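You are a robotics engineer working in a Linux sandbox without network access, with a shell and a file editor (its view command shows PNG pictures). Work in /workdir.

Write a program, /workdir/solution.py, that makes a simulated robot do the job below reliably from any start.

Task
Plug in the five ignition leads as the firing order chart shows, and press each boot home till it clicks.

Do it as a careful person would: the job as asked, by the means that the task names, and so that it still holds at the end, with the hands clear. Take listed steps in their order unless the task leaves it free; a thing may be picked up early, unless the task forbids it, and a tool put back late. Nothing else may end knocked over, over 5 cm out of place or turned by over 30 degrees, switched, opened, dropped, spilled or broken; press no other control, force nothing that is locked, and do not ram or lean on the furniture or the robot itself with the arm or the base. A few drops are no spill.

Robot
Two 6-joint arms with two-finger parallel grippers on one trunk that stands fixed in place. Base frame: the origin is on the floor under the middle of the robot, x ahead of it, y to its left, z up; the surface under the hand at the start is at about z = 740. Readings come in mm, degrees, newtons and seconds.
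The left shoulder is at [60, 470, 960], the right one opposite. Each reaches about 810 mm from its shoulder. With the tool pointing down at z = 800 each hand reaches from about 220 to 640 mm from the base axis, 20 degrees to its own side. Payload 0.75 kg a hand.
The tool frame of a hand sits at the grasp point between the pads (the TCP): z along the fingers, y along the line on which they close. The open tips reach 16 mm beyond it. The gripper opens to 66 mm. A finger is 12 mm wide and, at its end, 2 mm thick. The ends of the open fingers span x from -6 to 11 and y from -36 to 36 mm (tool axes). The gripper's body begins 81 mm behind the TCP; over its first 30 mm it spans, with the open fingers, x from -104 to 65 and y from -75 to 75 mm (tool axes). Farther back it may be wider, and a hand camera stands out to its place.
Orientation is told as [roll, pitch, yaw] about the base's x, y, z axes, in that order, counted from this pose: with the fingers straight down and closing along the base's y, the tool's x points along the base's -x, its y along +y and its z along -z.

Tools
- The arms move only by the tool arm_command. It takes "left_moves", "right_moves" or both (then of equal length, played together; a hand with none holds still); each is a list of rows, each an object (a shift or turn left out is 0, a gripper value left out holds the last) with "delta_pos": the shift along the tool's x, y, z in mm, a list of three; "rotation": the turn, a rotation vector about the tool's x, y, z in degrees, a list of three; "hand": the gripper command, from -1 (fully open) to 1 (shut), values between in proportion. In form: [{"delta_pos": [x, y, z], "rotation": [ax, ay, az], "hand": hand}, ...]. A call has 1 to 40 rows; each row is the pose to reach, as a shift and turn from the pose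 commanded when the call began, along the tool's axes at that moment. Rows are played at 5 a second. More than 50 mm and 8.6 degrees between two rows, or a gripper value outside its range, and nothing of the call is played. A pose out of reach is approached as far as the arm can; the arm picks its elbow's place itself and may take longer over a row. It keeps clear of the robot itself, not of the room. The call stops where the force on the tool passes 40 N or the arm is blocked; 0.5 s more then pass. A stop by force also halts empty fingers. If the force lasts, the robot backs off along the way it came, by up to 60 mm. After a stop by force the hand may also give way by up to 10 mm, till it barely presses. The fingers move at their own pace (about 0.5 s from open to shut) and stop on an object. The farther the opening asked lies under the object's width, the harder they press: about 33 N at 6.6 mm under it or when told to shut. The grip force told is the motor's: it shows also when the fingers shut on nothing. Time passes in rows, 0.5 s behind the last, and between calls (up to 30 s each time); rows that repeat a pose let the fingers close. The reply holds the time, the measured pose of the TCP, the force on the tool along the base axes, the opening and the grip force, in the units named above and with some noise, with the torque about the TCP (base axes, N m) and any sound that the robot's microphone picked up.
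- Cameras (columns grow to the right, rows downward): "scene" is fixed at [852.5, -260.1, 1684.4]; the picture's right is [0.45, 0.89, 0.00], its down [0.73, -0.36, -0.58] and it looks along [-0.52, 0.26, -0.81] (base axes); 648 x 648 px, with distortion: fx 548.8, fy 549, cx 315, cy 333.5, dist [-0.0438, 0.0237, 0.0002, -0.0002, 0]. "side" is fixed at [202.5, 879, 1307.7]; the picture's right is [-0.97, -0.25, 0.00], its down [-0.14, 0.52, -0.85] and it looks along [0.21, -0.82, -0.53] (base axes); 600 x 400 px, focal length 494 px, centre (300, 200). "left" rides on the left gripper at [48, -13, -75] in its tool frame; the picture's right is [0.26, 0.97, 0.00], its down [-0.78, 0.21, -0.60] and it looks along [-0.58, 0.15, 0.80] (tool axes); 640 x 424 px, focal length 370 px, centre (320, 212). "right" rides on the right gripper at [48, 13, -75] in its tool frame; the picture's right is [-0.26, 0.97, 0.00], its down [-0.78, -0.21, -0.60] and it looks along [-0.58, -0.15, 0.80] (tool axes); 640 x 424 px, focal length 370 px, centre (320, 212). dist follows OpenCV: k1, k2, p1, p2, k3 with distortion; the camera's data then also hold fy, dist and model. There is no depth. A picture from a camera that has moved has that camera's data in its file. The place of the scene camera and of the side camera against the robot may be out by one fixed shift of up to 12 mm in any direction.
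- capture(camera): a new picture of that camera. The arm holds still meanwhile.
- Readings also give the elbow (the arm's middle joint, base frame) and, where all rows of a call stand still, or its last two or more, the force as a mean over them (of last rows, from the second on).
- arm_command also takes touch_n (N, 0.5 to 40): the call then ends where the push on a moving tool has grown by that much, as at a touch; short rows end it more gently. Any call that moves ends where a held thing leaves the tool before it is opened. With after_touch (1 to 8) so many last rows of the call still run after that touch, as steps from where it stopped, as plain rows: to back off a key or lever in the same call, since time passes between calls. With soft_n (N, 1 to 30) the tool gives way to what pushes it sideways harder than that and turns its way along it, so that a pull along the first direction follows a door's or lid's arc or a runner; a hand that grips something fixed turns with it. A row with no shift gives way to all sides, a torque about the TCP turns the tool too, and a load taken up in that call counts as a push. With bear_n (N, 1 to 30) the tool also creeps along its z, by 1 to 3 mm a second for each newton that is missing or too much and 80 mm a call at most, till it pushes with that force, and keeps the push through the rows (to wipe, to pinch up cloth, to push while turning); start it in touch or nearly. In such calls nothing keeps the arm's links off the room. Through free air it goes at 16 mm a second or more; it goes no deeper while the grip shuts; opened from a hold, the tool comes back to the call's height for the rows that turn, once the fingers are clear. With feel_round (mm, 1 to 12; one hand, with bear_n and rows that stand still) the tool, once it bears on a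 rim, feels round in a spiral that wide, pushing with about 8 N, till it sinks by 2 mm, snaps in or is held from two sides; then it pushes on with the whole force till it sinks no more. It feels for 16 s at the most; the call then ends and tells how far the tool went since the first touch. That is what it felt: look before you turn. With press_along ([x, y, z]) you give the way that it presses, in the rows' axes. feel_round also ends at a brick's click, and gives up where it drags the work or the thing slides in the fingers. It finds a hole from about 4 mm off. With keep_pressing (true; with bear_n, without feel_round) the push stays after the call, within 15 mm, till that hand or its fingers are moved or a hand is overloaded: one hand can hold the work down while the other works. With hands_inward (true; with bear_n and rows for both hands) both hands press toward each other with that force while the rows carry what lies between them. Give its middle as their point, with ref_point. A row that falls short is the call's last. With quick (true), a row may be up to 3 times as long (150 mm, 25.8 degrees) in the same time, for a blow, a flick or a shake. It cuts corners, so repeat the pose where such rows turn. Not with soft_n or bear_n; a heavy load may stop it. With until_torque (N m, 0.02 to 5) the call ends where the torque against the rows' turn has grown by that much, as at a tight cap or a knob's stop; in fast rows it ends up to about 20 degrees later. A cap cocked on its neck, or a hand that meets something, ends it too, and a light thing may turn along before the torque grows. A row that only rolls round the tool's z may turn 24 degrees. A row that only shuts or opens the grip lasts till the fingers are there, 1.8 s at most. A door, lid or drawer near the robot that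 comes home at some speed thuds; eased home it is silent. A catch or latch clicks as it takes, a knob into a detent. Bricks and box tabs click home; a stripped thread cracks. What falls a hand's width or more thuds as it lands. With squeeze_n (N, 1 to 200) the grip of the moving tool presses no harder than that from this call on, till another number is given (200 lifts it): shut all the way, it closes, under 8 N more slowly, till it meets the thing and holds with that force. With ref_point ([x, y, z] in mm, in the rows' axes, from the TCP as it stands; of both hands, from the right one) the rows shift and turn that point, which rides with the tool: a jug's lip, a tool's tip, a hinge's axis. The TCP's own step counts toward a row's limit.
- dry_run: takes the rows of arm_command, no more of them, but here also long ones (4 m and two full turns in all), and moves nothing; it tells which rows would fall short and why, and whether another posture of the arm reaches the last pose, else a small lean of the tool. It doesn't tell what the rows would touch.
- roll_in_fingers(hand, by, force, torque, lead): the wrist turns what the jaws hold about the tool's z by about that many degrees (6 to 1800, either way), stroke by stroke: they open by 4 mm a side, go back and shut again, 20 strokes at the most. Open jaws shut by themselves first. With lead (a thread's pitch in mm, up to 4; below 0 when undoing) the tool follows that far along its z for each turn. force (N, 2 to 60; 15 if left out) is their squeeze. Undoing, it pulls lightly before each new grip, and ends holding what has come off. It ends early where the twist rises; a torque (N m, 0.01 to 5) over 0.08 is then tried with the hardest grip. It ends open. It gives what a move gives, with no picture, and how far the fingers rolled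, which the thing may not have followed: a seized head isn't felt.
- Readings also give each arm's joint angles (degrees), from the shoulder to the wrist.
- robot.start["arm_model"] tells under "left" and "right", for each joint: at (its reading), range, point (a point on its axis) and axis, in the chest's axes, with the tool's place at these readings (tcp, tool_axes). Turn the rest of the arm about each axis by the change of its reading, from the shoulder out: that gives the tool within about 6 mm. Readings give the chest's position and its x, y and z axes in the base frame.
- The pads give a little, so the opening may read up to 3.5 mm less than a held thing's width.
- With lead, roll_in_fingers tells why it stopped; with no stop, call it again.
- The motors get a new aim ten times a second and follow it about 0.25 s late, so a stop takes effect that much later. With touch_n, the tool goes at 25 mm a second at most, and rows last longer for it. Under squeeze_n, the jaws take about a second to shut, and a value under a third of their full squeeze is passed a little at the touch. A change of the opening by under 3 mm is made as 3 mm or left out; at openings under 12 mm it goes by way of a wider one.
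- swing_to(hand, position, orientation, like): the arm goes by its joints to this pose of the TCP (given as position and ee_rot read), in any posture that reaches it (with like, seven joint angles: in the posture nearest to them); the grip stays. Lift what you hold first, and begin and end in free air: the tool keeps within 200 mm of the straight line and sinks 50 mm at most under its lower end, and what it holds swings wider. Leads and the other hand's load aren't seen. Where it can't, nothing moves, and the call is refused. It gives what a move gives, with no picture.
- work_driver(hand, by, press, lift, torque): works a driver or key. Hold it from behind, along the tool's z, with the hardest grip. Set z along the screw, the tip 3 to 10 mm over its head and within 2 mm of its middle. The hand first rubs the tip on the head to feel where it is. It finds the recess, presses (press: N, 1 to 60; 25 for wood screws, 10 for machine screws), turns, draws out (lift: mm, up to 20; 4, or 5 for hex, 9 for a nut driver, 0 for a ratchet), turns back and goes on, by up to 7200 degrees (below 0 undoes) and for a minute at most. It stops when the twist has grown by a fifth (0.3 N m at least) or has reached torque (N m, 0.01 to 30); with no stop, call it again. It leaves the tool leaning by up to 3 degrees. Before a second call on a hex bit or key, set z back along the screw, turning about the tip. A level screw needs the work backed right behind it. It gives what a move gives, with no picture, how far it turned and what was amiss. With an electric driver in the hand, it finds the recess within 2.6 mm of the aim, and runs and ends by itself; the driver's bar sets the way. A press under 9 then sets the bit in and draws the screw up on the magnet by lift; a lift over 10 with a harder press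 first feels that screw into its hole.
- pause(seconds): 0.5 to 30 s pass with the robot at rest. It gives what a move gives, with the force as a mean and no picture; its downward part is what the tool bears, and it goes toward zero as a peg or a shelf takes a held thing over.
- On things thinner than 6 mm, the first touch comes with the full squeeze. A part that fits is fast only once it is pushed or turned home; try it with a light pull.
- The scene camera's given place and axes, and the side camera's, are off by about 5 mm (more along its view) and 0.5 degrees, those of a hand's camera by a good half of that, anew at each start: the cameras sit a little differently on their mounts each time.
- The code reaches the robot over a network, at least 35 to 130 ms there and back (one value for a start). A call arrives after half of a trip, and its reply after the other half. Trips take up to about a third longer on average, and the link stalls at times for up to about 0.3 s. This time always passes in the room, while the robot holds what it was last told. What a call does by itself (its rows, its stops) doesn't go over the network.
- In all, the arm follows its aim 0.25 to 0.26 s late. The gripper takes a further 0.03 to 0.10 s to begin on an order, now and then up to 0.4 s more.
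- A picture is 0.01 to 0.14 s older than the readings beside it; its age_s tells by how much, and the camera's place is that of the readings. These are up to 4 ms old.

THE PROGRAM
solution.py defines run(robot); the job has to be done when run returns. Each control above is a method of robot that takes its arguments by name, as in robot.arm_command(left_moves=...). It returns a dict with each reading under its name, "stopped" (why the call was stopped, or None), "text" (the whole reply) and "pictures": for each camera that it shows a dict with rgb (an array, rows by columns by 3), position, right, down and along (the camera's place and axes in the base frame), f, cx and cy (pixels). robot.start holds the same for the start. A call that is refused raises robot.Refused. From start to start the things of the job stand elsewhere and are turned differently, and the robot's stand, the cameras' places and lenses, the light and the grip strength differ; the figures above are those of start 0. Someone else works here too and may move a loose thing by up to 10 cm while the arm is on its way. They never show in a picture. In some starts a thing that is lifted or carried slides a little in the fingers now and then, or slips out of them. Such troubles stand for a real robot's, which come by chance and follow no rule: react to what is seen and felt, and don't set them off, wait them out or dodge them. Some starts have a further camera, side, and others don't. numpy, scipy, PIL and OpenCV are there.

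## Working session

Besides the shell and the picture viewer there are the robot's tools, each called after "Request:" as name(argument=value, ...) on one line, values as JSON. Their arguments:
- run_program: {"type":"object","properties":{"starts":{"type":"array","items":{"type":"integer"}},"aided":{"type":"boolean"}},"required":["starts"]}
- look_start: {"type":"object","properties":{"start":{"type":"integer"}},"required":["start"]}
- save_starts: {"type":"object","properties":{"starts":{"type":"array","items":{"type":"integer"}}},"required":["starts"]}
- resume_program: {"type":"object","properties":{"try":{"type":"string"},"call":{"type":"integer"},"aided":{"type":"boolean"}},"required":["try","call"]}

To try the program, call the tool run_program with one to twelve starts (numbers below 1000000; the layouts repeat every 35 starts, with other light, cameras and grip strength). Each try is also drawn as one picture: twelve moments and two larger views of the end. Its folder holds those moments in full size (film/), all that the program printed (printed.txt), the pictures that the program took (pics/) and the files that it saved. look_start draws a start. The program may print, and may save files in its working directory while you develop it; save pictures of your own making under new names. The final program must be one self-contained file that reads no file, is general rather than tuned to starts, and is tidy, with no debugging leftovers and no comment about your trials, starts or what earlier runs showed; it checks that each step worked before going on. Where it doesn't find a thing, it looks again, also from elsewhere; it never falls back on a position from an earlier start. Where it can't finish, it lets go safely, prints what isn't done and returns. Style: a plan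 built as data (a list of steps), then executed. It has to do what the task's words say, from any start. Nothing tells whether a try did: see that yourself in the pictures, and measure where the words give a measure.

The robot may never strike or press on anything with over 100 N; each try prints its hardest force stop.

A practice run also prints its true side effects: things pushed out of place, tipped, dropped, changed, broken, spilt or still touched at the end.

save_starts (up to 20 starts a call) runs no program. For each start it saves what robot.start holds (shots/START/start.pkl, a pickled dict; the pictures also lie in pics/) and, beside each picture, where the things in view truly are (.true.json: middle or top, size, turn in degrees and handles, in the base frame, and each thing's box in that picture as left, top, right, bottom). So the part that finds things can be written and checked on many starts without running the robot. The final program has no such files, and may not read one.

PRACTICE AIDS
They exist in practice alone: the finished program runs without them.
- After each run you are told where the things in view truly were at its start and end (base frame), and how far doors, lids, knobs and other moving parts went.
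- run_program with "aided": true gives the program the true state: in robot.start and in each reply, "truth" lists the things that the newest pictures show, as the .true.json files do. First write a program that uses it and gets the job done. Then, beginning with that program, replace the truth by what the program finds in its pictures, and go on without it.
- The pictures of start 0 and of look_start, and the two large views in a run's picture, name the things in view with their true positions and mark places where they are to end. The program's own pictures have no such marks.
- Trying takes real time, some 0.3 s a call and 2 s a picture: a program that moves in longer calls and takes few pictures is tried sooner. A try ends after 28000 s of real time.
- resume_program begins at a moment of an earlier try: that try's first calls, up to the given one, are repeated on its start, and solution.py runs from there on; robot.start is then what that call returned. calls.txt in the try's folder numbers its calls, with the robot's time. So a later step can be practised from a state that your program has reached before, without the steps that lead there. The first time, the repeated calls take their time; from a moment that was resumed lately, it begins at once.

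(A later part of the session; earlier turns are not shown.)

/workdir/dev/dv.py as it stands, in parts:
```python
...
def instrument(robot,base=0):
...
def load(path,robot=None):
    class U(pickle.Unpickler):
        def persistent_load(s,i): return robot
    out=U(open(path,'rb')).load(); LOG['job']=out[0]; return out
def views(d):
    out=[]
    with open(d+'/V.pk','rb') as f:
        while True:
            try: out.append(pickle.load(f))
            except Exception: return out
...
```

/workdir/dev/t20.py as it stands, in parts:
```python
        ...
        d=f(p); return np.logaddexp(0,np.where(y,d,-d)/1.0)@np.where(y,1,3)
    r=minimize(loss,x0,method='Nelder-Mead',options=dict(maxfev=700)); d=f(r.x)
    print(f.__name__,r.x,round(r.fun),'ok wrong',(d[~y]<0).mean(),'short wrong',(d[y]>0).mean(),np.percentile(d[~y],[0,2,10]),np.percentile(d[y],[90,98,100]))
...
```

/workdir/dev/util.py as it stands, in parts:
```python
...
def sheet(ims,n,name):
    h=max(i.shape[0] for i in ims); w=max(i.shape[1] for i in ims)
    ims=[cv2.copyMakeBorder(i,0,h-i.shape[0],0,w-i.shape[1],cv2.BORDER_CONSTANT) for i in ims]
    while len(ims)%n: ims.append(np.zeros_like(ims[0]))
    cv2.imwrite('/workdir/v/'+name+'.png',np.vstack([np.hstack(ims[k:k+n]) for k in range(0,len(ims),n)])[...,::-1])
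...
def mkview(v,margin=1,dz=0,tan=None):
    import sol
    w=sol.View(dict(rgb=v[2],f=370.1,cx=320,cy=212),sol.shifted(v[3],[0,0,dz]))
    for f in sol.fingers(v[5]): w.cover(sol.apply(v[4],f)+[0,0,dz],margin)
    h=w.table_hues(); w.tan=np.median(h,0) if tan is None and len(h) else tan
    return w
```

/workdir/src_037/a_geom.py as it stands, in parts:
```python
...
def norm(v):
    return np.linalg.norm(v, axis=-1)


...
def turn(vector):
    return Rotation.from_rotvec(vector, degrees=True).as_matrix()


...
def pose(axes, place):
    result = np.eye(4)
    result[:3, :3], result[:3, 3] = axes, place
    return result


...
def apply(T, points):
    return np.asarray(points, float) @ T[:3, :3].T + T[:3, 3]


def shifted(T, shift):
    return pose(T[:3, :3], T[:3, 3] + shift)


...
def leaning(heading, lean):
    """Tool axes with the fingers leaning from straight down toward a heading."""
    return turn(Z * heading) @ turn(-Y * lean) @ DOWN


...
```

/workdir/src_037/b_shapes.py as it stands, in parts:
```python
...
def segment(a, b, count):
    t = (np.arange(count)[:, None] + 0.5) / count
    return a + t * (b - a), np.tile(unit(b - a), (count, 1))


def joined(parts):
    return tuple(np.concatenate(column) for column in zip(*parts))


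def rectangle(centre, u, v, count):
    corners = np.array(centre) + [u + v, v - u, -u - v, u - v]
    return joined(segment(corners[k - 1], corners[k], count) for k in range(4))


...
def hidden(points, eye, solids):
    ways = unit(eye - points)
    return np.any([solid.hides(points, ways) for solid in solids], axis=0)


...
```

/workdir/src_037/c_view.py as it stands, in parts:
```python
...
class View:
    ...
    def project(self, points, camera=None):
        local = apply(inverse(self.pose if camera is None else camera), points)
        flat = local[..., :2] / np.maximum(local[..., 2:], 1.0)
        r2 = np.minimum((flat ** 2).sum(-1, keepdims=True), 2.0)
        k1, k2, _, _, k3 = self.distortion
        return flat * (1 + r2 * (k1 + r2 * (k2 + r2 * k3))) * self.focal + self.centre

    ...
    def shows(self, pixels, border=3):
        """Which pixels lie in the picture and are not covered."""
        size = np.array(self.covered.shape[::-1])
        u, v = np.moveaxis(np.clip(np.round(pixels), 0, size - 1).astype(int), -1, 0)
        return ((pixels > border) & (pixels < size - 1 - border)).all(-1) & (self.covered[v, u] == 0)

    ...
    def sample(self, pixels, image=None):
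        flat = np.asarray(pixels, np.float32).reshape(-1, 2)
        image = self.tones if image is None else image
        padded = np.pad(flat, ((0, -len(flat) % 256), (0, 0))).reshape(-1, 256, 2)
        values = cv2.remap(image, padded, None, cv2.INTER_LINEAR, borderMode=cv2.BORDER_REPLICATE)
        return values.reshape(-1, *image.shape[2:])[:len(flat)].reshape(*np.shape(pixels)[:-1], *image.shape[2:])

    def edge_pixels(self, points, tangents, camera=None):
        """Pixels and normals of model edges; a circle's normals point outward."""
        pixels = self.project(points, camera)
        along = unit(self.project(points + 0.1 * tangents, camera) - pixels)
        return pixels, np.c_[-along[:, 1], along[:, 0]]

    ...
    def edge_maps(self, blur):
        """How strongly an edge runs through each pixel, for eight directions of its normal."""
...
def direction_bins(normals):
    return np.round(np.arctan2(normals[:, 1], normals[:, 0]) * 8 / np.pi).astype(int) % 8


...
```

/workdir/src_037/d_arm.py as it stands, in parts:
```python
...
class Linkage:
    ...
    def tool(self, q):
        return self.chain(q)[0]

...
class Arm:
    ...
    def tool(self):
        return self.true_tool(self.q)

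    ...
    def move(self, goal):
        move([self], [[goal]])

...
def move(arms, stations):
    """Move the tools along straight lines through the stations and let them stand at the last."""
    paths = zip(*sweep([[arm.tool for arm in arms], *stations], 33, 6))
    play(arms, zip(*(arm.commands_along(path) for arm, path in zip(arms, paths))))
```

```bash
cd /workdir; cat runs/038_start58/log.txt | cut -c1-400; tail -3 runs/038_start58/calls.txt
```

```text
route ['right'] 1 0 48.59
v0@156 survey right 40 [(1.0, 1.0, [ -27.35, -331.3 , 8.45])]
route ['right'] 1 0 68.44
v1@158 refind [-2.04 0.04 0. -0.16 2.44 -0.3 ] [1.0]
v2@162 refind [-0.54 -0.06 -0. -0.06 -0.08 -0.22] [0.98]
grasp Grasp(angle=np.int64(49), roll=0, bite=7.5, opening=34.0)
width 17.2
saved held call 164
30 [  11.92 -426.95   44.1 ] [-1.9 -1.4 -1.1]
30 {'centre': [667.0, -108.0, 874.0], 'yaw': -89.0, 'tilt': 1} [ 255. -126.  134.] ['name', 'centre', 'size', 'yaw', 'tilt', 'foot_top_z']
60 [  83.4  -494.25   44.88] [-4.7 -1.4 -0.5]
60 {'centre': [668.0, -106.0, 873.0], 'yaw': -89.0, 'tilt': 0} [ 256. -124.  133.] ['name', 'centre', 'size', 'yaw', 'tilt', 'foot_top_z']
  [170 arm_command] {'right hand out of reach, approached as far as the arm can': 'row 3 (row 3: joint 2 at its end (1 is at the shoulder); short by 9.0 mm and 1.0 degrees)'}
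168 295.4 s arm_command
169 295.6 s capture
170 296.8 s arm_command
```

```bash
cd /workdir; cat > solution.py <<'E'
import sys; sys.path.insert(0,'/workdir/dev')
from dv import *
def chart(r,job,tag):
    rep=r.capture(camera='scene'); t=rep.get('truth') or []
    for x in t:
        if 'chart' in x['name']: print(tag, x['centre'],x['yaw'],x['tilt'],x['foot_top_z'])
        if 'short' in x['name'] and 'red' in x['name'] and x['centre'][1]<-100: print('    short',x['centre'])
def run(robot):
    robot=instrument(robot,164); job,=load('/workdir/runs/038_start58/st/held.st',robot)
    arm=job.arms[1]; C=np.array([175,-325,0.]); T=arm.tool
    arm.move(shifted(T,25*Z))
    def at(a,r): return pose(leaning(a*0.3,0),C+turn(Z*a)@[-r,0,60])
    try:
        for a,r in ((0,190),(30,180),(60,180),(75,180),(75,200),(75,220),(75,240),(75,260),(75,280),(75,300),(70,330)):
            arm.move(at(a,r)); print(a,r,arm.tool[:3,3],arm.force); chart(robot,job,a)
    except Trouble as e: print(e)
E
```

```text
(no output)
```

Request:
resume_program(try="038_start58", call=164, aided=true)

```text
start 58: the program ran to its end; ended at 293 s after 2 calls; force stops 0; side effects: none; picture: runs/039_start58/film.png
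truly, at the start (base frame, mm): red ignition lead middle [476.0, 381.0, 744.0]; red short boot middle [355.0, 344.0, 748.0], turned 119.0 degrees; red long boot middle [369.0, 293.0, 749.0], turned 118.0 degrees; red ignition lead middle [408.0, 282.0, 745.0]; red short boot middle [288.0, 266.0, 748.0], turned 103.0 degrees; red long boot middle [288.0, 213.0, 749.0], turned 102.0 degrees; red ignition lead middle [496.0, -314.0, 747.0]; red short boot middle [378.0, -271.0, 748.0], turned 80.0 degrees; red long boot middle [358.0, -319.0, 749.0], turned 83.0 degrees; red ignition lead middle [389.0, -480.0, 744.0]; red short boot middle [278.0, -419.0, 748.0], turned 73.0 degrees; red long boot middle [251.0, -466.0, 749.0], turned 72.0 degrees; black ignition lead middle [240.0, -135.0, 744.0]; black short boot middle [239.0, 22.0, 748.0], turned 0.0 degrees; black short boot middle [241.0, -292.0, 748.0], turned -180.0 degrees; firing order chart middle [667.0, -108.0, 873.0], turned -89.0 degrees
truly, at the end (base frame, mm): red ignition lead middle [476.0, 381.0, 744.0]; red short boot middle [355.0, 344.0, 748.0], turned 119.0 degrees; red long boot middle [369.0, 293.0, 749.0], turned 118.0 degrees; red ignition lead middle [408.0, 282.0, 745.0]; red short boot middle [288.0, 266.0, 748.0], turned 103.0 degrees; red long boot middle [288.0, 213.0, 749.0], turned 102.0 degrees; red ignition lead middle [498.0, -318.0, 747.0]; red short boot middle [378.0, -271.0, 748.0], turned 81.0 degrees; red long boot middle [359.0, -335.0, 749.0], turned 86.0 degrees; red ignition lead middle [479.0, -29.0, 953.0]; red short boot middle [425.0, 36.0, 843.0], turned 37.0 degrees; red long boot middle [508.0, -93.0, 811.0], turned 82.0 degrees; black ignition lead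 middle [240.0, -135.0, 744.0]; black short boot middle [239.0, 22.0, 748.0], turned 0.0 degrees; black short boot middle [241.0, -292.0, 748.0], turned -180.0 degrees; firing order chart middle [667.0, -108.0, 874.0], turned -89.0 degrees
```

```bash
cd /workdir; cat runs/039_start58/log.txt | cut -c1-400; ls runs/039_start58/pics
```

```text
  [166 arm_command] {'stopped': 'stopped in row 8 (right hand): the held thing left the tool; the commanded pose is now the measured one'}
the boot slipped out of the right handls: cannot access 'runs/039_start58/pics': No such file or directory
```

```bash
cd /workdir; sed -n 153,175p runs/038_start58/calls.txt; tail -5 runs/039_start58/calls.txt; cd dev; python3 - <<'E'
import rec
for d in ('038','039'):
    R=rec.load('/workdir/runs/%s_start58'%d)
    print(type(R),len(R))
    for x in (R[-8:-3] if d=='038' else R):
        print(str({k:v for k,v in x[2].items() if k.startswith('right_') and k in('right_position','right_grip_width','right_grip_force')})[:300], x[0], str(x[1])[:250])
E
```

```text
153 274.3 s arm_command
154 274.4 s capture
155 277.7 s arm_command
156 277.8 s capture
157 281.0 s arm_command
158 281.1 s capture
159 282.8 s arm_command
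160 284.2 s arm_command
161 285.6 s arm_command
162 285.7 s capture
163 287.2 s arm_command
164 289.0 s arm_command
165 290.4 s arm_command
166 292.8 s arm_command
167 292.9 s capture
168 295.4 s arm_command
169 295.6 s capture
170 296.8 s arm_command
162 285.7 s capture
163 287.2 s arm_command
164 289.0 s arm_command
165 290.4 s arm_command
166 292.9 s arm_command
<class 'list'> 18
{'right_position': [382.2, -327.7, 763.7], 'right_grip_width': 34.0, 'right_grip_force': 0.1} arm_command {'right_moves': [{'rotation': [0.21292947347405583, 0.7278839841954982, 0.16489305452107605], 'delta_pos': [-22.958050011371284, 0.20987522353129862, 22.712649899950293], 'hand': np.float64(-0.030303030303030276)}, {'rotation': [0.21292947347405605, 
{'right_position': [382.2, -327.5, 763.7], 'right_grip_width': 17.2, 'right_grip_force': 30.8} arm_command {'right_moves': [{'rotation': [0.0, 0.0, 0.0], 'delta_pos': [0.0, 0.0, 0.0], 'hand': 1.0}, {'rotation': [0.0, 0.0, 0.0], 'delta_pos': [0.0, 0.0, 0.0], 'hand': 1.0}, {'rotation': [0.0, 0.0, 0.0], 'delta_pos': [0.0, 0.0, 0.0], 'hand': 1.0}, {'rotation'
{'right_position': [381.9, -327.3, 789.4], 'right_grip_width': 17.2, 'right_grip_force': 31.4} arm_command {'right_moves': [{'rotation': [-0.2379570235014515, -0.014282727849781353, 0.10316591693728613], 'delta_pos': [20.775738451702125, -0.3852663649442434, -21.21207016900007], 'hand': 1.0}, {'rotation': [-0.2379570235014515, -0.014282727849781884, 0.103
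{'right_position': [413.7, -420.8, 791.0], 'right_grip_width': 17.2, 'right_grip_force': 30.6} arm_command {'right_moves': [{'rotation': [1.9492137442840551, 0.45651045261417456, -2.5654474949859427], 'delta_pos': [-10.378899914857413, -22.99911241598096, -4.440729158445947], 'hand': 1.0}, {'rotation': [4.41750385567288, 0.43515458572926663, -5.1443421280
{} capture {'camera': 'scene'}
<class 'list'> 3
{'right_position': [381.9, -327.7, 763.6], 'right_grip_width': 17.2, 'right_grip_force': 31.1} start {}
{'right_position': [381.8, -327.4, 788.9], 'right_grip_width': 17.2, 'right_grip_force': 31.1} arm_command {'right_moves': [{'rotation': [-0.2379570235014515, -0.014282727849781353, 0.10316591693728613], 'delta_pos': [20.775738451702125, -0.3852663649442434, -21.21207016900007], 'hand': 1.0}, {'rotation': [-0.2379570235014515, -0.014282727849781884, 0.103
{'right_position': [381.5, -320.2, 800.2], 'right_grip_width': 0.0, 'right_grip_force': 23.9} arm_command {'right_moves': [{'rotation': [-0.015302404078848154, -5.951296345997046, -1.3791804661077023], 'delta_pos': [5.883083487353929, 2.9120334524492932, -2.4297267526271753], 'hand': 1.0}, {'rotation': [0.2917830706100526, -11.863639622577262, -2.4337691
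```

```bash
cd /workdir; sed -i 's/pose(leaning(a\*0.3,0),C+turn(Z\*a)@\[-r,0,60\])/pose(leaning(a*0.3,-41+a*0.45),C+turn(Z*a)@[-r,0,45+a*0.3])/; s/((0,190),(30,180)/((30,180)/' solution.py
```

```text
(no output)
```

Request:
resume_program(try="038_start58", call=164, aided=true)

```text
start 58: the program ran to its end; ended at 308 s after 21 calls; force stops 0; side effects: spark lead b is still touched; picture: runs/040_start58/film.png
truly, at the start (base frame, mm): red ignition lead middle [476.0, 381.0, 744.0]; red short boot middle [355.0, 344.0, 748.0], turned 119.0 degrees; red long boot middle [369.0, 293.0, 749.0], turned 118.0 degrees; red ignition lead middle [408.0, 282.0, 745.0]; red short boot middle [288.0, 266.0, 748.0], turned 103.0 degrees; red long boot middle [288.0, 213.0, 749.0], turned 102.0 degrees; red ignition lead middle [496.0, -314.0, 747.0]; red short boot middle [378.0, -271.0, 748.0], turned 80.0 degrees; red long boot middle [358.0, -319.0, 749.0], turned 83.0 degrees; red ignition lead middle [389.0, -480.0, 744.0]; red short boot middle [278.0, -419.0, 748.0], turned 73.0 degrees; red long boot middle [251.0, -466.0, 749.0], turned 72.0 degrees; black ignition lead middle [240.0, -135.0, 744.0]; black short boot middle [239.0, 22.0, 748.0], turned 0.0 degrees; black short boot middle [241.0, -292.0, 748.0], turned -180.0 degrees; firing order chart middle [667.0, -108.0, 873.0], turned -89.0 degrees
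truly, at the end (base frame, mm): red ignition lead middle [476.0, 381.0, 744.0]; red short boot middle [355.0, 344.0, 748.0], turned 119.0 degrees; red long boot middle [369.0, 293.0, 749.0], turned 118.0 degrees; red ignition lead middle [408.0, 282.0, 745.0]; red short boot middle [288.0, 266.0, 748.0], turned 103.0 degrees; red long boot middle [288.0, 213.0, 749.0], turned 102.0 degrees; red ignition lead middle [516.0, -466.0, 769.0]; red short boot middle [394.0, -324.0, 748.0], turned -132.0 degrees; red long boot middle [448.0, -626.0, 784.0], turned 63.0 degrees; red ignition lead middle [479.0, -29.0, 953.0]; red short boot middle [425.0, 36.0, 843.0], turned 37.0 degrees; red long boot middle [508.0, -93.0, 811.0], turned 82.0 degrees; black ignition lead middle [240.0, -135.0, 744.0]; black short boot middle [239.0, 22.0, 748.0], turned 0.0 degrees; black short boot middle [241.0, -292.0, 748.0], turned -180.0 degrees; firing order chart middle [662.0, -228.0, 875.0], turned -90.0 degrees
```

```bash
cd /workdir; cat runs/040_start58/log.txt | cut -c1-400; ls runs/040_start58/pics
```

```text
30 180 [  18.47 -415.28   54.35] [ 1.3  0.6 -0.6]
    short [378.0, -269.0, 749.0]
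30 [668.0, -107.0, 874.0] -89.0 1 [740.0, 1007.0]
60 180 [  87.49 -480.03   67.02] [5.1 1.  1.5]
    short [379.0, -266.0, 748.0]
60 [668.0, -107.0, 874.0] -89.0 1 [740.0, 1007.0]
75 180 [ 128.23 -499.34   67.19] [ 4.  -0.9 -1.1]
    short [379.0, -267.0, 749.0]
75 [668.0, -104.0, 873.0] -89.0 0 [740.0, 1007.0]
75 200 [ 122.72 -516.88   67.06] [ 7.   0.1 -2. ]
    short [379.0, -269.0, 749.0]
75 [669.0, -104.0, 874.0] -89.0 1 [740.0, 1007.0]
75 220 [ 117.25 -532.82   68.16] [-1.4  1.4 -0.8]
    short [380.0, -270.0, 748.0]
75 [666.0, -116.0, 873.0] -88.0 1 [740.0, 1007.0]
75 240 [ 113.68 -551.95   66.62] [ 5.1  0.1 -2.5]
    short [382.0, -272.0, 748.0]
75 [665.0, -133.0, 873.0] -89.0 0 [740.0, 1007.0]
75 260 [ 106.18 -571.83   67.34] [ 0.9  1.9 -1.8]
    short [384.0, -276.0, 748.0]
75 [663.0, -154.0, 873.0] -89.0 0 [740.0, 1007.0]
75 280 [ 102.67 -590.59   66.26] [ 0.7  1.1 -2.5]
    short [387.0, -282.0, 748.0]
75 [661.0, -173.0, 874.0] -90.0 1 [740.0, 1007.0]
75 300 [  97.44 -611.05   66.82] [ 1.4  0.8 -0.9]
    short [391.0, -298.0, 748.0]
75 [661.0, -196.0, 874.0] -90.0 1 [740.0, 1008.0]
70 330 [  62.57 -631.9    65.36] [ 4.6 -0.4 -1.6]
    short [394.0, -324.0, 748.0]
70 [662.0, -228.0, 875.0] -90.0 2 [740.0, 1010.0]
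202_scene.json
202_scene.png
204_scene.json
204_scene.png
206_scene.json
206_scene.png
208_scene.json
208_scene.png
210_scene.json
210_scene.png
212_scene.json
212_scene.png
214_scene.json
214_scene.png
216_scene.json
216_scene.png
218_scene.json
218_scene.png
220_scene.json
220_scene.png
```

```bash
cd /workdir/dev; python3 sv.py 037_start58 '0:14' .55; cat ../src/a_geom.py ../src/b_shapes.py
```

```text
"""Plug in five ignition leads as the firing order chart shows.

All places are in the engine's frame (mm, degrees): the origin is on the table
under the distributor's centre tower, the axes are those of the robot's base.
"""
from collections import Counter, namedtuple
from functools import cached_property, lru_cache
from itertools import permutations, product

import cv2
import numpy as np
from scipy import ndimage
from scipy.spatial import cKDTree
from scipy.spatial.transform import Rotation

# ------------------------------------------------------------------ geometry

X, Y, Z = np.eye(3)
DOWN = np.diag([-1.0, 1.0, -1.0])
TABLE_Z = 740.0


class Trouble(Exception):
    """A step did not work."""


def norm(v):
    return np.linalg.norm(v, axis=-1)


def unit(v):
    v = np.asarray(v, float)
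    return v / np.maximum(norm(v), 1e-9)[..., None]


def ramp(x, low, high):
    return np.clip((x - low) / (high - low), 0, 1)


def turn(vector):
    return Rotation.from_rotvec(vector, degrees=True).as_matrix()


def turn_of(matrix):
    return Rotation.from_matrix(matrix).as_rotvec(degrees=True)


def pose(axes, place):
    result = np.eye(4)
    result[:3, :3], result[:3, 3] = axes, place
    return result


def inverse(T):
    return pose(T[:3, :3].T, -T[:3, :3].T @ T[:3, 3])


def apply(T, points):
    return np.asarray(points, float) @ T[:3, :3].T + T[:3, 3]


def shifted(T, shift):
    return pose(T[:3, :3], T[:3, 3] + shift)


def nudge(x):
    """The pose given by a rotation vector and a shift."""
    return pose(turn(x[:3]), x[3:])


def gap(A, B):
    """The rotation vector and shift that lead from pose A to B, in A's axes."""
    step = inverse(A) @ B
    return np.r_[turn_of(step[:3, :3]), step[:3, 3]]


def squared_up(axes):
    u, _, v = np.linalg.svd(axes)
    return u @ v


def leaning(heading, lean):
    """Tool axes with the fingers leaning from straight down toward a heading."""
    return turn(Z * heading) @ turn(-Y * lean) @ DOWN


def heading_of(v):
    return np.degrees(np.arctan2(v[1], v[0]))


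def facing(tool):
    """The heading of a hand."""
    return heading_of(np.cross(tool[:3, 1], Z))


def wrapped(angles):
    return (angles + 180) % 360 - 180


def angle_between(a, b):
    return np.degrees(np.arccos(np.clip(unit(a) @ unit(b), -1, 1)))


def blend(A, B, share):
    """The pose this share of the straight way from A to B."""
    return A @ nudge(share * gap(A, B))


def sweep(stations, step, angle):
    """The steps along straight ways from station to station; each of them holds one pose for every arm."""
    for starts, goals in zip(stations, stations[1:]):
        gaps = np.array([gap(A, B) for A, B in zip(starts, goals)])
        count = int(np.ceil(max(norm(gaps[:, :3]).max() / angle, norm(gaps[:, 3:]).max() / step, 1)))
        for k in range(1, count + 1):
            yield [A @ nudge(x * k / count) for A, x in zip(starts, gaps)]


def slopes(function, x, step=0.01):
    """A function's value and Jacobian."""
    value = function(x)
    return value, np.array([(function(x + step * e) - value) / step for e in np.eye(len(x))]).T


# -------------------------------------------------------------------- shapes

def circle(centre, axis, radius, spacing=2.5):
    """Points and tangents of a circle."""
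    u = unit(np.cross(axis, [0.3, 0.5, 0.8]))
    v = np.cross(axis, u)
    t = np.linspace(0, 2 * np.pi, int(np.clip(6.3 * radius / spacing, 12, 60)), endpoint=False)[:, None]
    return centre + radius * (np.cos(t) * u + np.sin(t) * v), np.cos(t) * v - np.sin(t) * u


def segment(a, b, count):
    t = (np.arange(count)[:, None] + 0.5) / count
    return a + t * (b - a), np.tile(unit(b - a), (count, 1))


def joined(parts):
    return tuple(np.concatenate(column) for column in zip(*parts))


def rectangle(centre, u, v, count):
    corners = np.array(centre) + [u + v, v - u, -u - v, u - v]
    return joined(segment(corners[k - 1], corners[k], count) for k in range(4))


class Cone(namedtuple("Cone", "origin axis r0 h0 r1 h1")):
    """A cut cone or cylinder, with radius r0 at height h0 along its axis and r1 at h1."""

    def flanks(self, eye, count):
        """Points and tangents of the two outline edges that are seen from eye."""
        height = (eye - self.origin) @ self.axis
        out = eye - self.origin - height * self.axis
        u = unit(out)
        v = np.cross(self.axis, u)
        cos = np.clip((self.r0 + self.taper * (height - self.h0)) / max(norm(out), 1e-6), -1, 1)
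        ends = [[self.origin + h * self.axis + r * (cos * u + side * np.sqrt(1 - cos ** 2) * v)
                 for r, h in ((self.r0, self.h0), (self.r1, self.h1))] for side in (1, -1)]
        return joined([segment(*ends[0], count), segment(*ends[1][::-1], count)])

    @property
    def taper(self):
        return (self.r1 - self.r0) / (self.h1 - self.h0)

    def hides(self, points, ways):
        """Which of the rays that start at points run through this cone."""
        p = points - self.origin
        h, dh = p @ self.axis, ways @ self.axis
        dh = np.where(np.abs(dh) < 1e-6, 1e-6, dh)
        ta, tb = (self.h0 + 0.1 - h) / dh, (self.h1 - 0.1 - h) / dh
        first, last = np.maximum(np.minimum(ta, tb), 0.5), np.maximum(ta, tb)
        r, dr = self.r0 - 0.25 + self.taper * (h - self.h0), self.taper * dh
        a = 1 - dh ** 2 - dr ** 2
        b = (p * ways).sum(1) - h * dh - r * dr
        c = (p * p).sum(1) - h ** 2 - r ** 2
        nearest = np.clip(-b / np.where(np.abs(a) < 1e-9, 1e-9, a), first, last)
        return (first < last) & (np.min([(a * t + 2 * b) * t + c for t in (first, last, nearest)], axis=0) < 0)

    def distance(self, points):
        p = points - self.origin
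        h = p @ self.axis
        inside = np.clip(h, self.h0, self.h1)
        out = norm(p - h[:, None] * self.axis) - self.r0 - self.taper * (inside - self.h0)
        return np.hypot(np.maximum(out, 0), h - inside)


class Box(namedtuple("Box", "low high")):
    def hides(self, points, ways):
        ways = np.where(np.abs(ways) < 1e-6, 1e-6, ways)
        ta, tb = (np.add(self.low, 0.2) - points) / ways, (np.subtract(self.high, 0.2) - points) / ways
        return np.maximum(np.minimum(ta, tb).max(1), 0.5) < np.maximum(ta, tb).min(1)

    def distance(self, points):
        return norm(points - np.clip(points, self.low, self.high))


def turned(origin, axis, *profile):
    """The cones of a turned part, from its (radius, height) pairs."""
    return [Cone(np.array(origin, float), axis, *a, *b) for a, b in zip(profile, profile[1:]) if b[1] > a[1]]


def hidden(points, eye, solids):
    ways = unit(eye - points)
    return np.any([solid.hides(points, ways) for solid in solids], axis=0)


# ---------------------------------------------------------------- the engine

WELLS = {n: np.array([109.6, 67.4 - 85 * (n - 1), 75]) for n in (1, 2, 3, 4)}
FIRING_ORDER = (1, 3, 4, 2)
# As on the chart, the towers follow the firing order clockwise from the yellow one.
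TOWERS = {n: turn(-90 * k * Z) @ [-26.15, 26.15, 95.2] for k, n in enumerate(FIRING_ORDER)}
SOCKETS = {**{f"well {n}": place for n, place in WELLS.items()},
           **{f"tower {n}": place for n, place in TOWERS.items()},
           "centre tower": np.array([0, 0, 95.2]), "coil": np.array([0, -150.1, 115.2])}
PLATE = Box((-63.9, -255.6, -5), (164.9, 134.4, 7.3))


class Engine:
    """The engine's solids and the edges that show in pictures."""

    def __init__(self):
        coil = SOCKETS["coil"] * [1, 1, 0]
        self.outlined = (turned((0, 0, 0), Z, (49.9, 34.2), (49.9, 48.3), (51.9, 48.3), (49.2, 75))
                         + turned(coil, Z, (26.9, 7), (26.9, 84.1), (10.4, 96.4))
                         + turned((-0.6, 0, 32.9), Y, (18.5, 69.6), (18.5, 82.5))
                         + turned((139.1, 0, 62.4), Y, (12.6, -222), (12.6, 102))
                         + turned((0, 102.3, 62.4), X, (12.6, 80), (12.6, 139))
                         + turned((0, -222.3, 62.4), X, (12.6, 80), (12.6, 139)))
        self.solids = (turned((0, 0, 0), Z, (25, 7), (25, 34.2))
                       + turned((79.9, 0, 62.4), Y, (12.6, -222), (12.6, 102))
                       + [Box((80, -222, 0), (139, 102, 75)), Box((67.5, -231, 0), (151.5, 111, 63)), PLATE])
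        edges = [circle(Z * h, Z, r) for r, h in ((49.2, 75), (51.9, 48.3), (49.9, 34.2))]
        edges += [circle(coil + Z * h, Z, 26.9, 5) for h in (28.3, 48.2, 84.1)]
        edges += [circle(np.array([-0.6, y, 32.9]), Y, 18.5, 6) for y in (69.6, 82.5)]
        edges.append(rectangle((50.5, -60.6, 7.3), 114.4 * X, 195 * Y, 30))
        mouths = []
        for name, top in SOCKETS.items():
            if name.startswith("well"):
                mouths.append(circle(top, Z, 6.4))
                edges += [circle(top, Z, 16.3, 5), rectangle(top + [-11.8, -31, 0], 12.3 * X, 10.2 * Y, 4),
                          rectangle((67.3, top[1], 47.8), 11.1 * Z, 11.2 * Y, 4)]
            else:
                r, foot = 10 if name == "tower 1" else 9.5, top[2] - (18.8 if name == "coil" else 20.2)
                mouths.append(circle(top, Z, 3.7))
                edges += [circle(top * [1, 1, 0] + Z * h, Z, r, 4) for h in (foot, top[2] - 2.3)]
                side, chamfer = turned(top * [1, 1, 0], Z, (r, foot), (r, top[2] - 2.3), (r - 2.3, top[2]))
                self.outlined.append(side)
                self.solids.append(chamfer)
        self.solids += self.outlined
        self.mouths, self.edges = joined(mouths), joined(edges)

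    def outline(self, eye):
        """Points and tangents of the edges seen from eye, and which of them are dark inside."""
        flanks = [cone.flanks(eye, int(np.clip((cone.h1 - cone.h0) / 4.5, 3, 24))) for cone in self.outlined]
        points, tangents = joined([self.mouths, self.edges] + flanks)
        seen = ~hidden(points, eye, self.solids)
        return points[seen], tangents[seen], (np.arange(len(points)) < len(self.mouths[0]))[seen]

    @cached_property
    def distances(self):
        grid = np.moveaxis(np.mgrid[-120:220:4, -320:200:4, 0:184:4], 0, -1)
        bulk = self.solids + [Box((67.5, -235, 0), (151.5, 115, 75))]
        return np.min([solid.distance(grid.reshape(-1, 3).astype(np.float32)) for solid in bulk],
                      axis=0).reshape(grid.shape[:3])

    def distance(self, points):
        return ndimage.map_coordinates(self.distances, (points - [-120, -320, 0]).T / 4, order=1, mode="nearest")


ENGINE = Engine()


# ----------------------------------------------------------------- the boots

class Boot(namedtuple("Boot", "radius body pin_radius pin colour pin_colour")):
    """A kind of boot. Its frame sits where the body meets the pin, with z toward the tip."""

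    TAPER, NECK, CABLE = 10, 4.25, 3.1

    @property
    def tip(self):
        return Z * self.pin

    @property
    def tail(self):
        return -Z * (self.body + self.TAPER)

    @property
    def cones(self):
        chamfer = self.pin_radius / 3
        return turned((0, 0, 0), Z, (self.NECK, self.tail[2]), (self.radius, -self.body), (self.radius, 0),
                      (self.pin_radius, 0), (self.pin_radius, self.pin - chamfer), (self.pin_radius - chamfer, self.pin))

    def outline(self, eye):
        """Points and tangents of the edges seen from eye, all in the boot's frame."""
        cones = self.cones
        rims = []
        for r, h in ((self.NECK, self.tail[2]), (self.radius, 0), (cones[-1].r0, cones[-1].h0), (cones[-1].r1, self.pin)):
            points, tangents = circle(Z * h, Z, r, 1.2)
            near, slant = (points - Z * h) @ eye > 0, unit(eye - Z * h)[2]
            # A rim seen edge-on counts once, and the chamfer shows only against the background.
            keep = near == (eye[2] < self.pin) if h == cones[-1].h0 else near | (abs(slant) > 0.2)
            rims.append((points[keep], tangents[keep]))
        points, tangents = joined([cone.flanks(eye, int(cone.h1 - cone.h0)) for cone in cones] + rims)
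        cable = Cone(self.tail, Z, self.CABLE, -20, self.CABLE, 0)
        seen = ~hidden(points, eye, cones + [cable])
        return points[seen], tangents[seen]


LONG = Boot(9.25, 22, 6.75, 40, "red", "black")
SHORT = Boot(8.25, 20, 3.6, 14, "red", "brass")
BLACK = Boot(8.25, 20, 3.6, 14, "black", "brass")


def boot_pose(place, way, up=Z):
    """The frame of a boot that points this way, with its y upward."""
    across = unit(np.cross(up, way) + 1e-6 * unit(np.cross(X + 0.1 * Y, way)))
    return pose(np.c_[across, np.cross(unit(way), across), unit(way)], place)


def standing(place, heading=0):
    """The frame of a boot that points down, as taken by a hand with this heading."""
    return pose(turn(Z * heading) @ np.c_[-Y, -X, -Z], place)


def seated_solids(boot, socket):
    """A plugged boot and the stiff start of its cable."""
    return turned(SOCKETS[socket], Z, (boot.radius, 0), (boot.radius, boot.body), (boot.NECK, boot.body + boot.TAPER),
                  (2, boot.body + 25))


def cable_between(a, b, length):
    """Points along a stiff cable that leaves two boots, each given by its kind and its frame."""
    tails = np.array([apply(frame, boot.tail) for boot, frame in (a, b)])
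    t = np.linspace(0, 1, 30)[:, None]
    curves = [(1 - t) ** 2 * ((1 + 2 * t) * tails[0] - 3 * t * reach * a[1][:3, 2])
              + t ** 2 * ((3 - 2 * t) * tails[1] - 3 * (1 - t) * reach * b[1][:3, 2]) for reach in range(20, 300, 20)]
    return min(curves, key=lambda curve: abs(norm(np.diff(curve, axis=0)).sum() - length))
```

View /workdir/v/a.png

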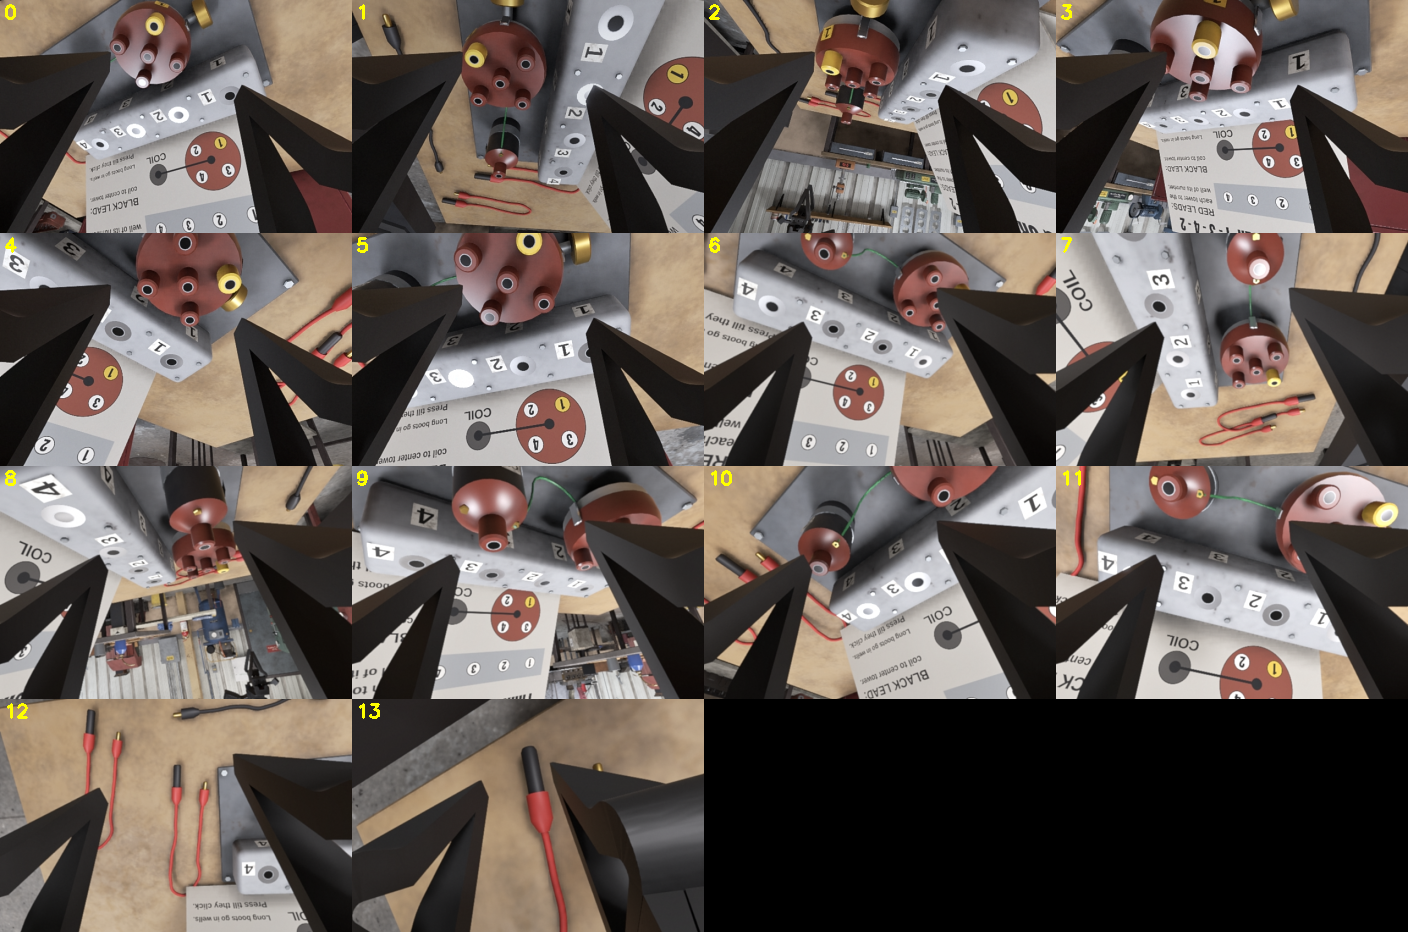

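```bash
cd /workdir/dev; cat > t33.py <<'E'
import sys; from dv import *; from util import sheet, mkview
from scipy.optimize import minimize
d='/workdir/runs/'+sys.argv[1]; V=views(d)
job,=load(d+'/st/'+sys.argv[2]+'.st')
cal=[s for a in job.arms for s in a.sightings]
vs=[]
for v in V[:14]:
    w=mkview(v,5); best=min(cal,key=lambda s: norm(gap(s[1],v[3])[3:])+norm(gap(s[1],v[3])[:3]))
    g=gap(best[1],v[3])
    if norm(g[3:])<40 and v[0]<len(cal)+2 and w.pose[2,3]<400: w.pose=best[1]; vs.append(w)
    elif v[0]>=12: vs.append(w)
def frame(p): return pose(turn(Z*p[2])@turn(Y*p[3]),[p[0],p[1],p[4]])   # z up the slope, x into the board
def model(p):
    c=[np.array([0,210,0.]),np.array([0,-210,0.]),np.array([0,-210,p[5]]),np.array([0,210,p[5]])]
    P,T=joined(segment(c[k-1],c[k],80) for k in range(4)); F=frame(p); return apply(F,P),T@F[:3,:3].T
def score(p,maps):
    P,T=model(p); s=0
    for w,m in zip(vs,maps):
        px,n=w.edge_pixels(P,T); ok=w.shows(px)&~hidden(P,w.eye,ENGINE.solids); k=direction_bins(n[ok])
        s+=ndimage.map_coordinates(m,[k,px[ok,1],px[ok,0]],order=1).sum()
    return s
p=np.array(eval(sys.argv[3]),float)
for blur in (8,4,2,1):
    maps=[w.edge_maps(blur) for w in vs]
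    r=minimize(lambda x:-score(x,maps),p,method='Nelder-Mead',options=dict(initial_simplex=np.r_[[p],p+np.diag([5,5,1,1,3,5])*blur/2],maxfev=900)); p=r.x; print(blur,p.round(2),r.fun)
ims=[]; F=frame(p); P,T=model(p)
u,vv=np.meshgrid(np.arange(230,-230,-1.),np.arange(310,-20,-1.))
G=apply(F,np.stack([0*u,u,vv],-1))
for w in vs:
    im=w.sample(w.project(G),w.rgb)*w.shows(w.project(G))[...,None]; im=im.astype(np.uint8)
    cv2.rectangle(im,(20,int(310-p[5])),(440,310),(0,255,0),1); ims.append(im)
sheet(ims,4,'a')
E
python3 t33.py 037_start58 s153 '[165,-125,1,25,8,285]'
```

```text
8 [ 169.82 -119.27    1.19   28.76    5.62  268.38] -116.54472351074219
4 [ 170.42 -119.89    1.03   29.38    4.4   258.76] -190.8009796142578
2 [ 170.69 -119.91    0.88   29.84    5.14  256.23] -297.56817626953125
1 [ 170.79 -120.11    0.91   30.16    6.34  256.9 ] -395.2898254394531
```

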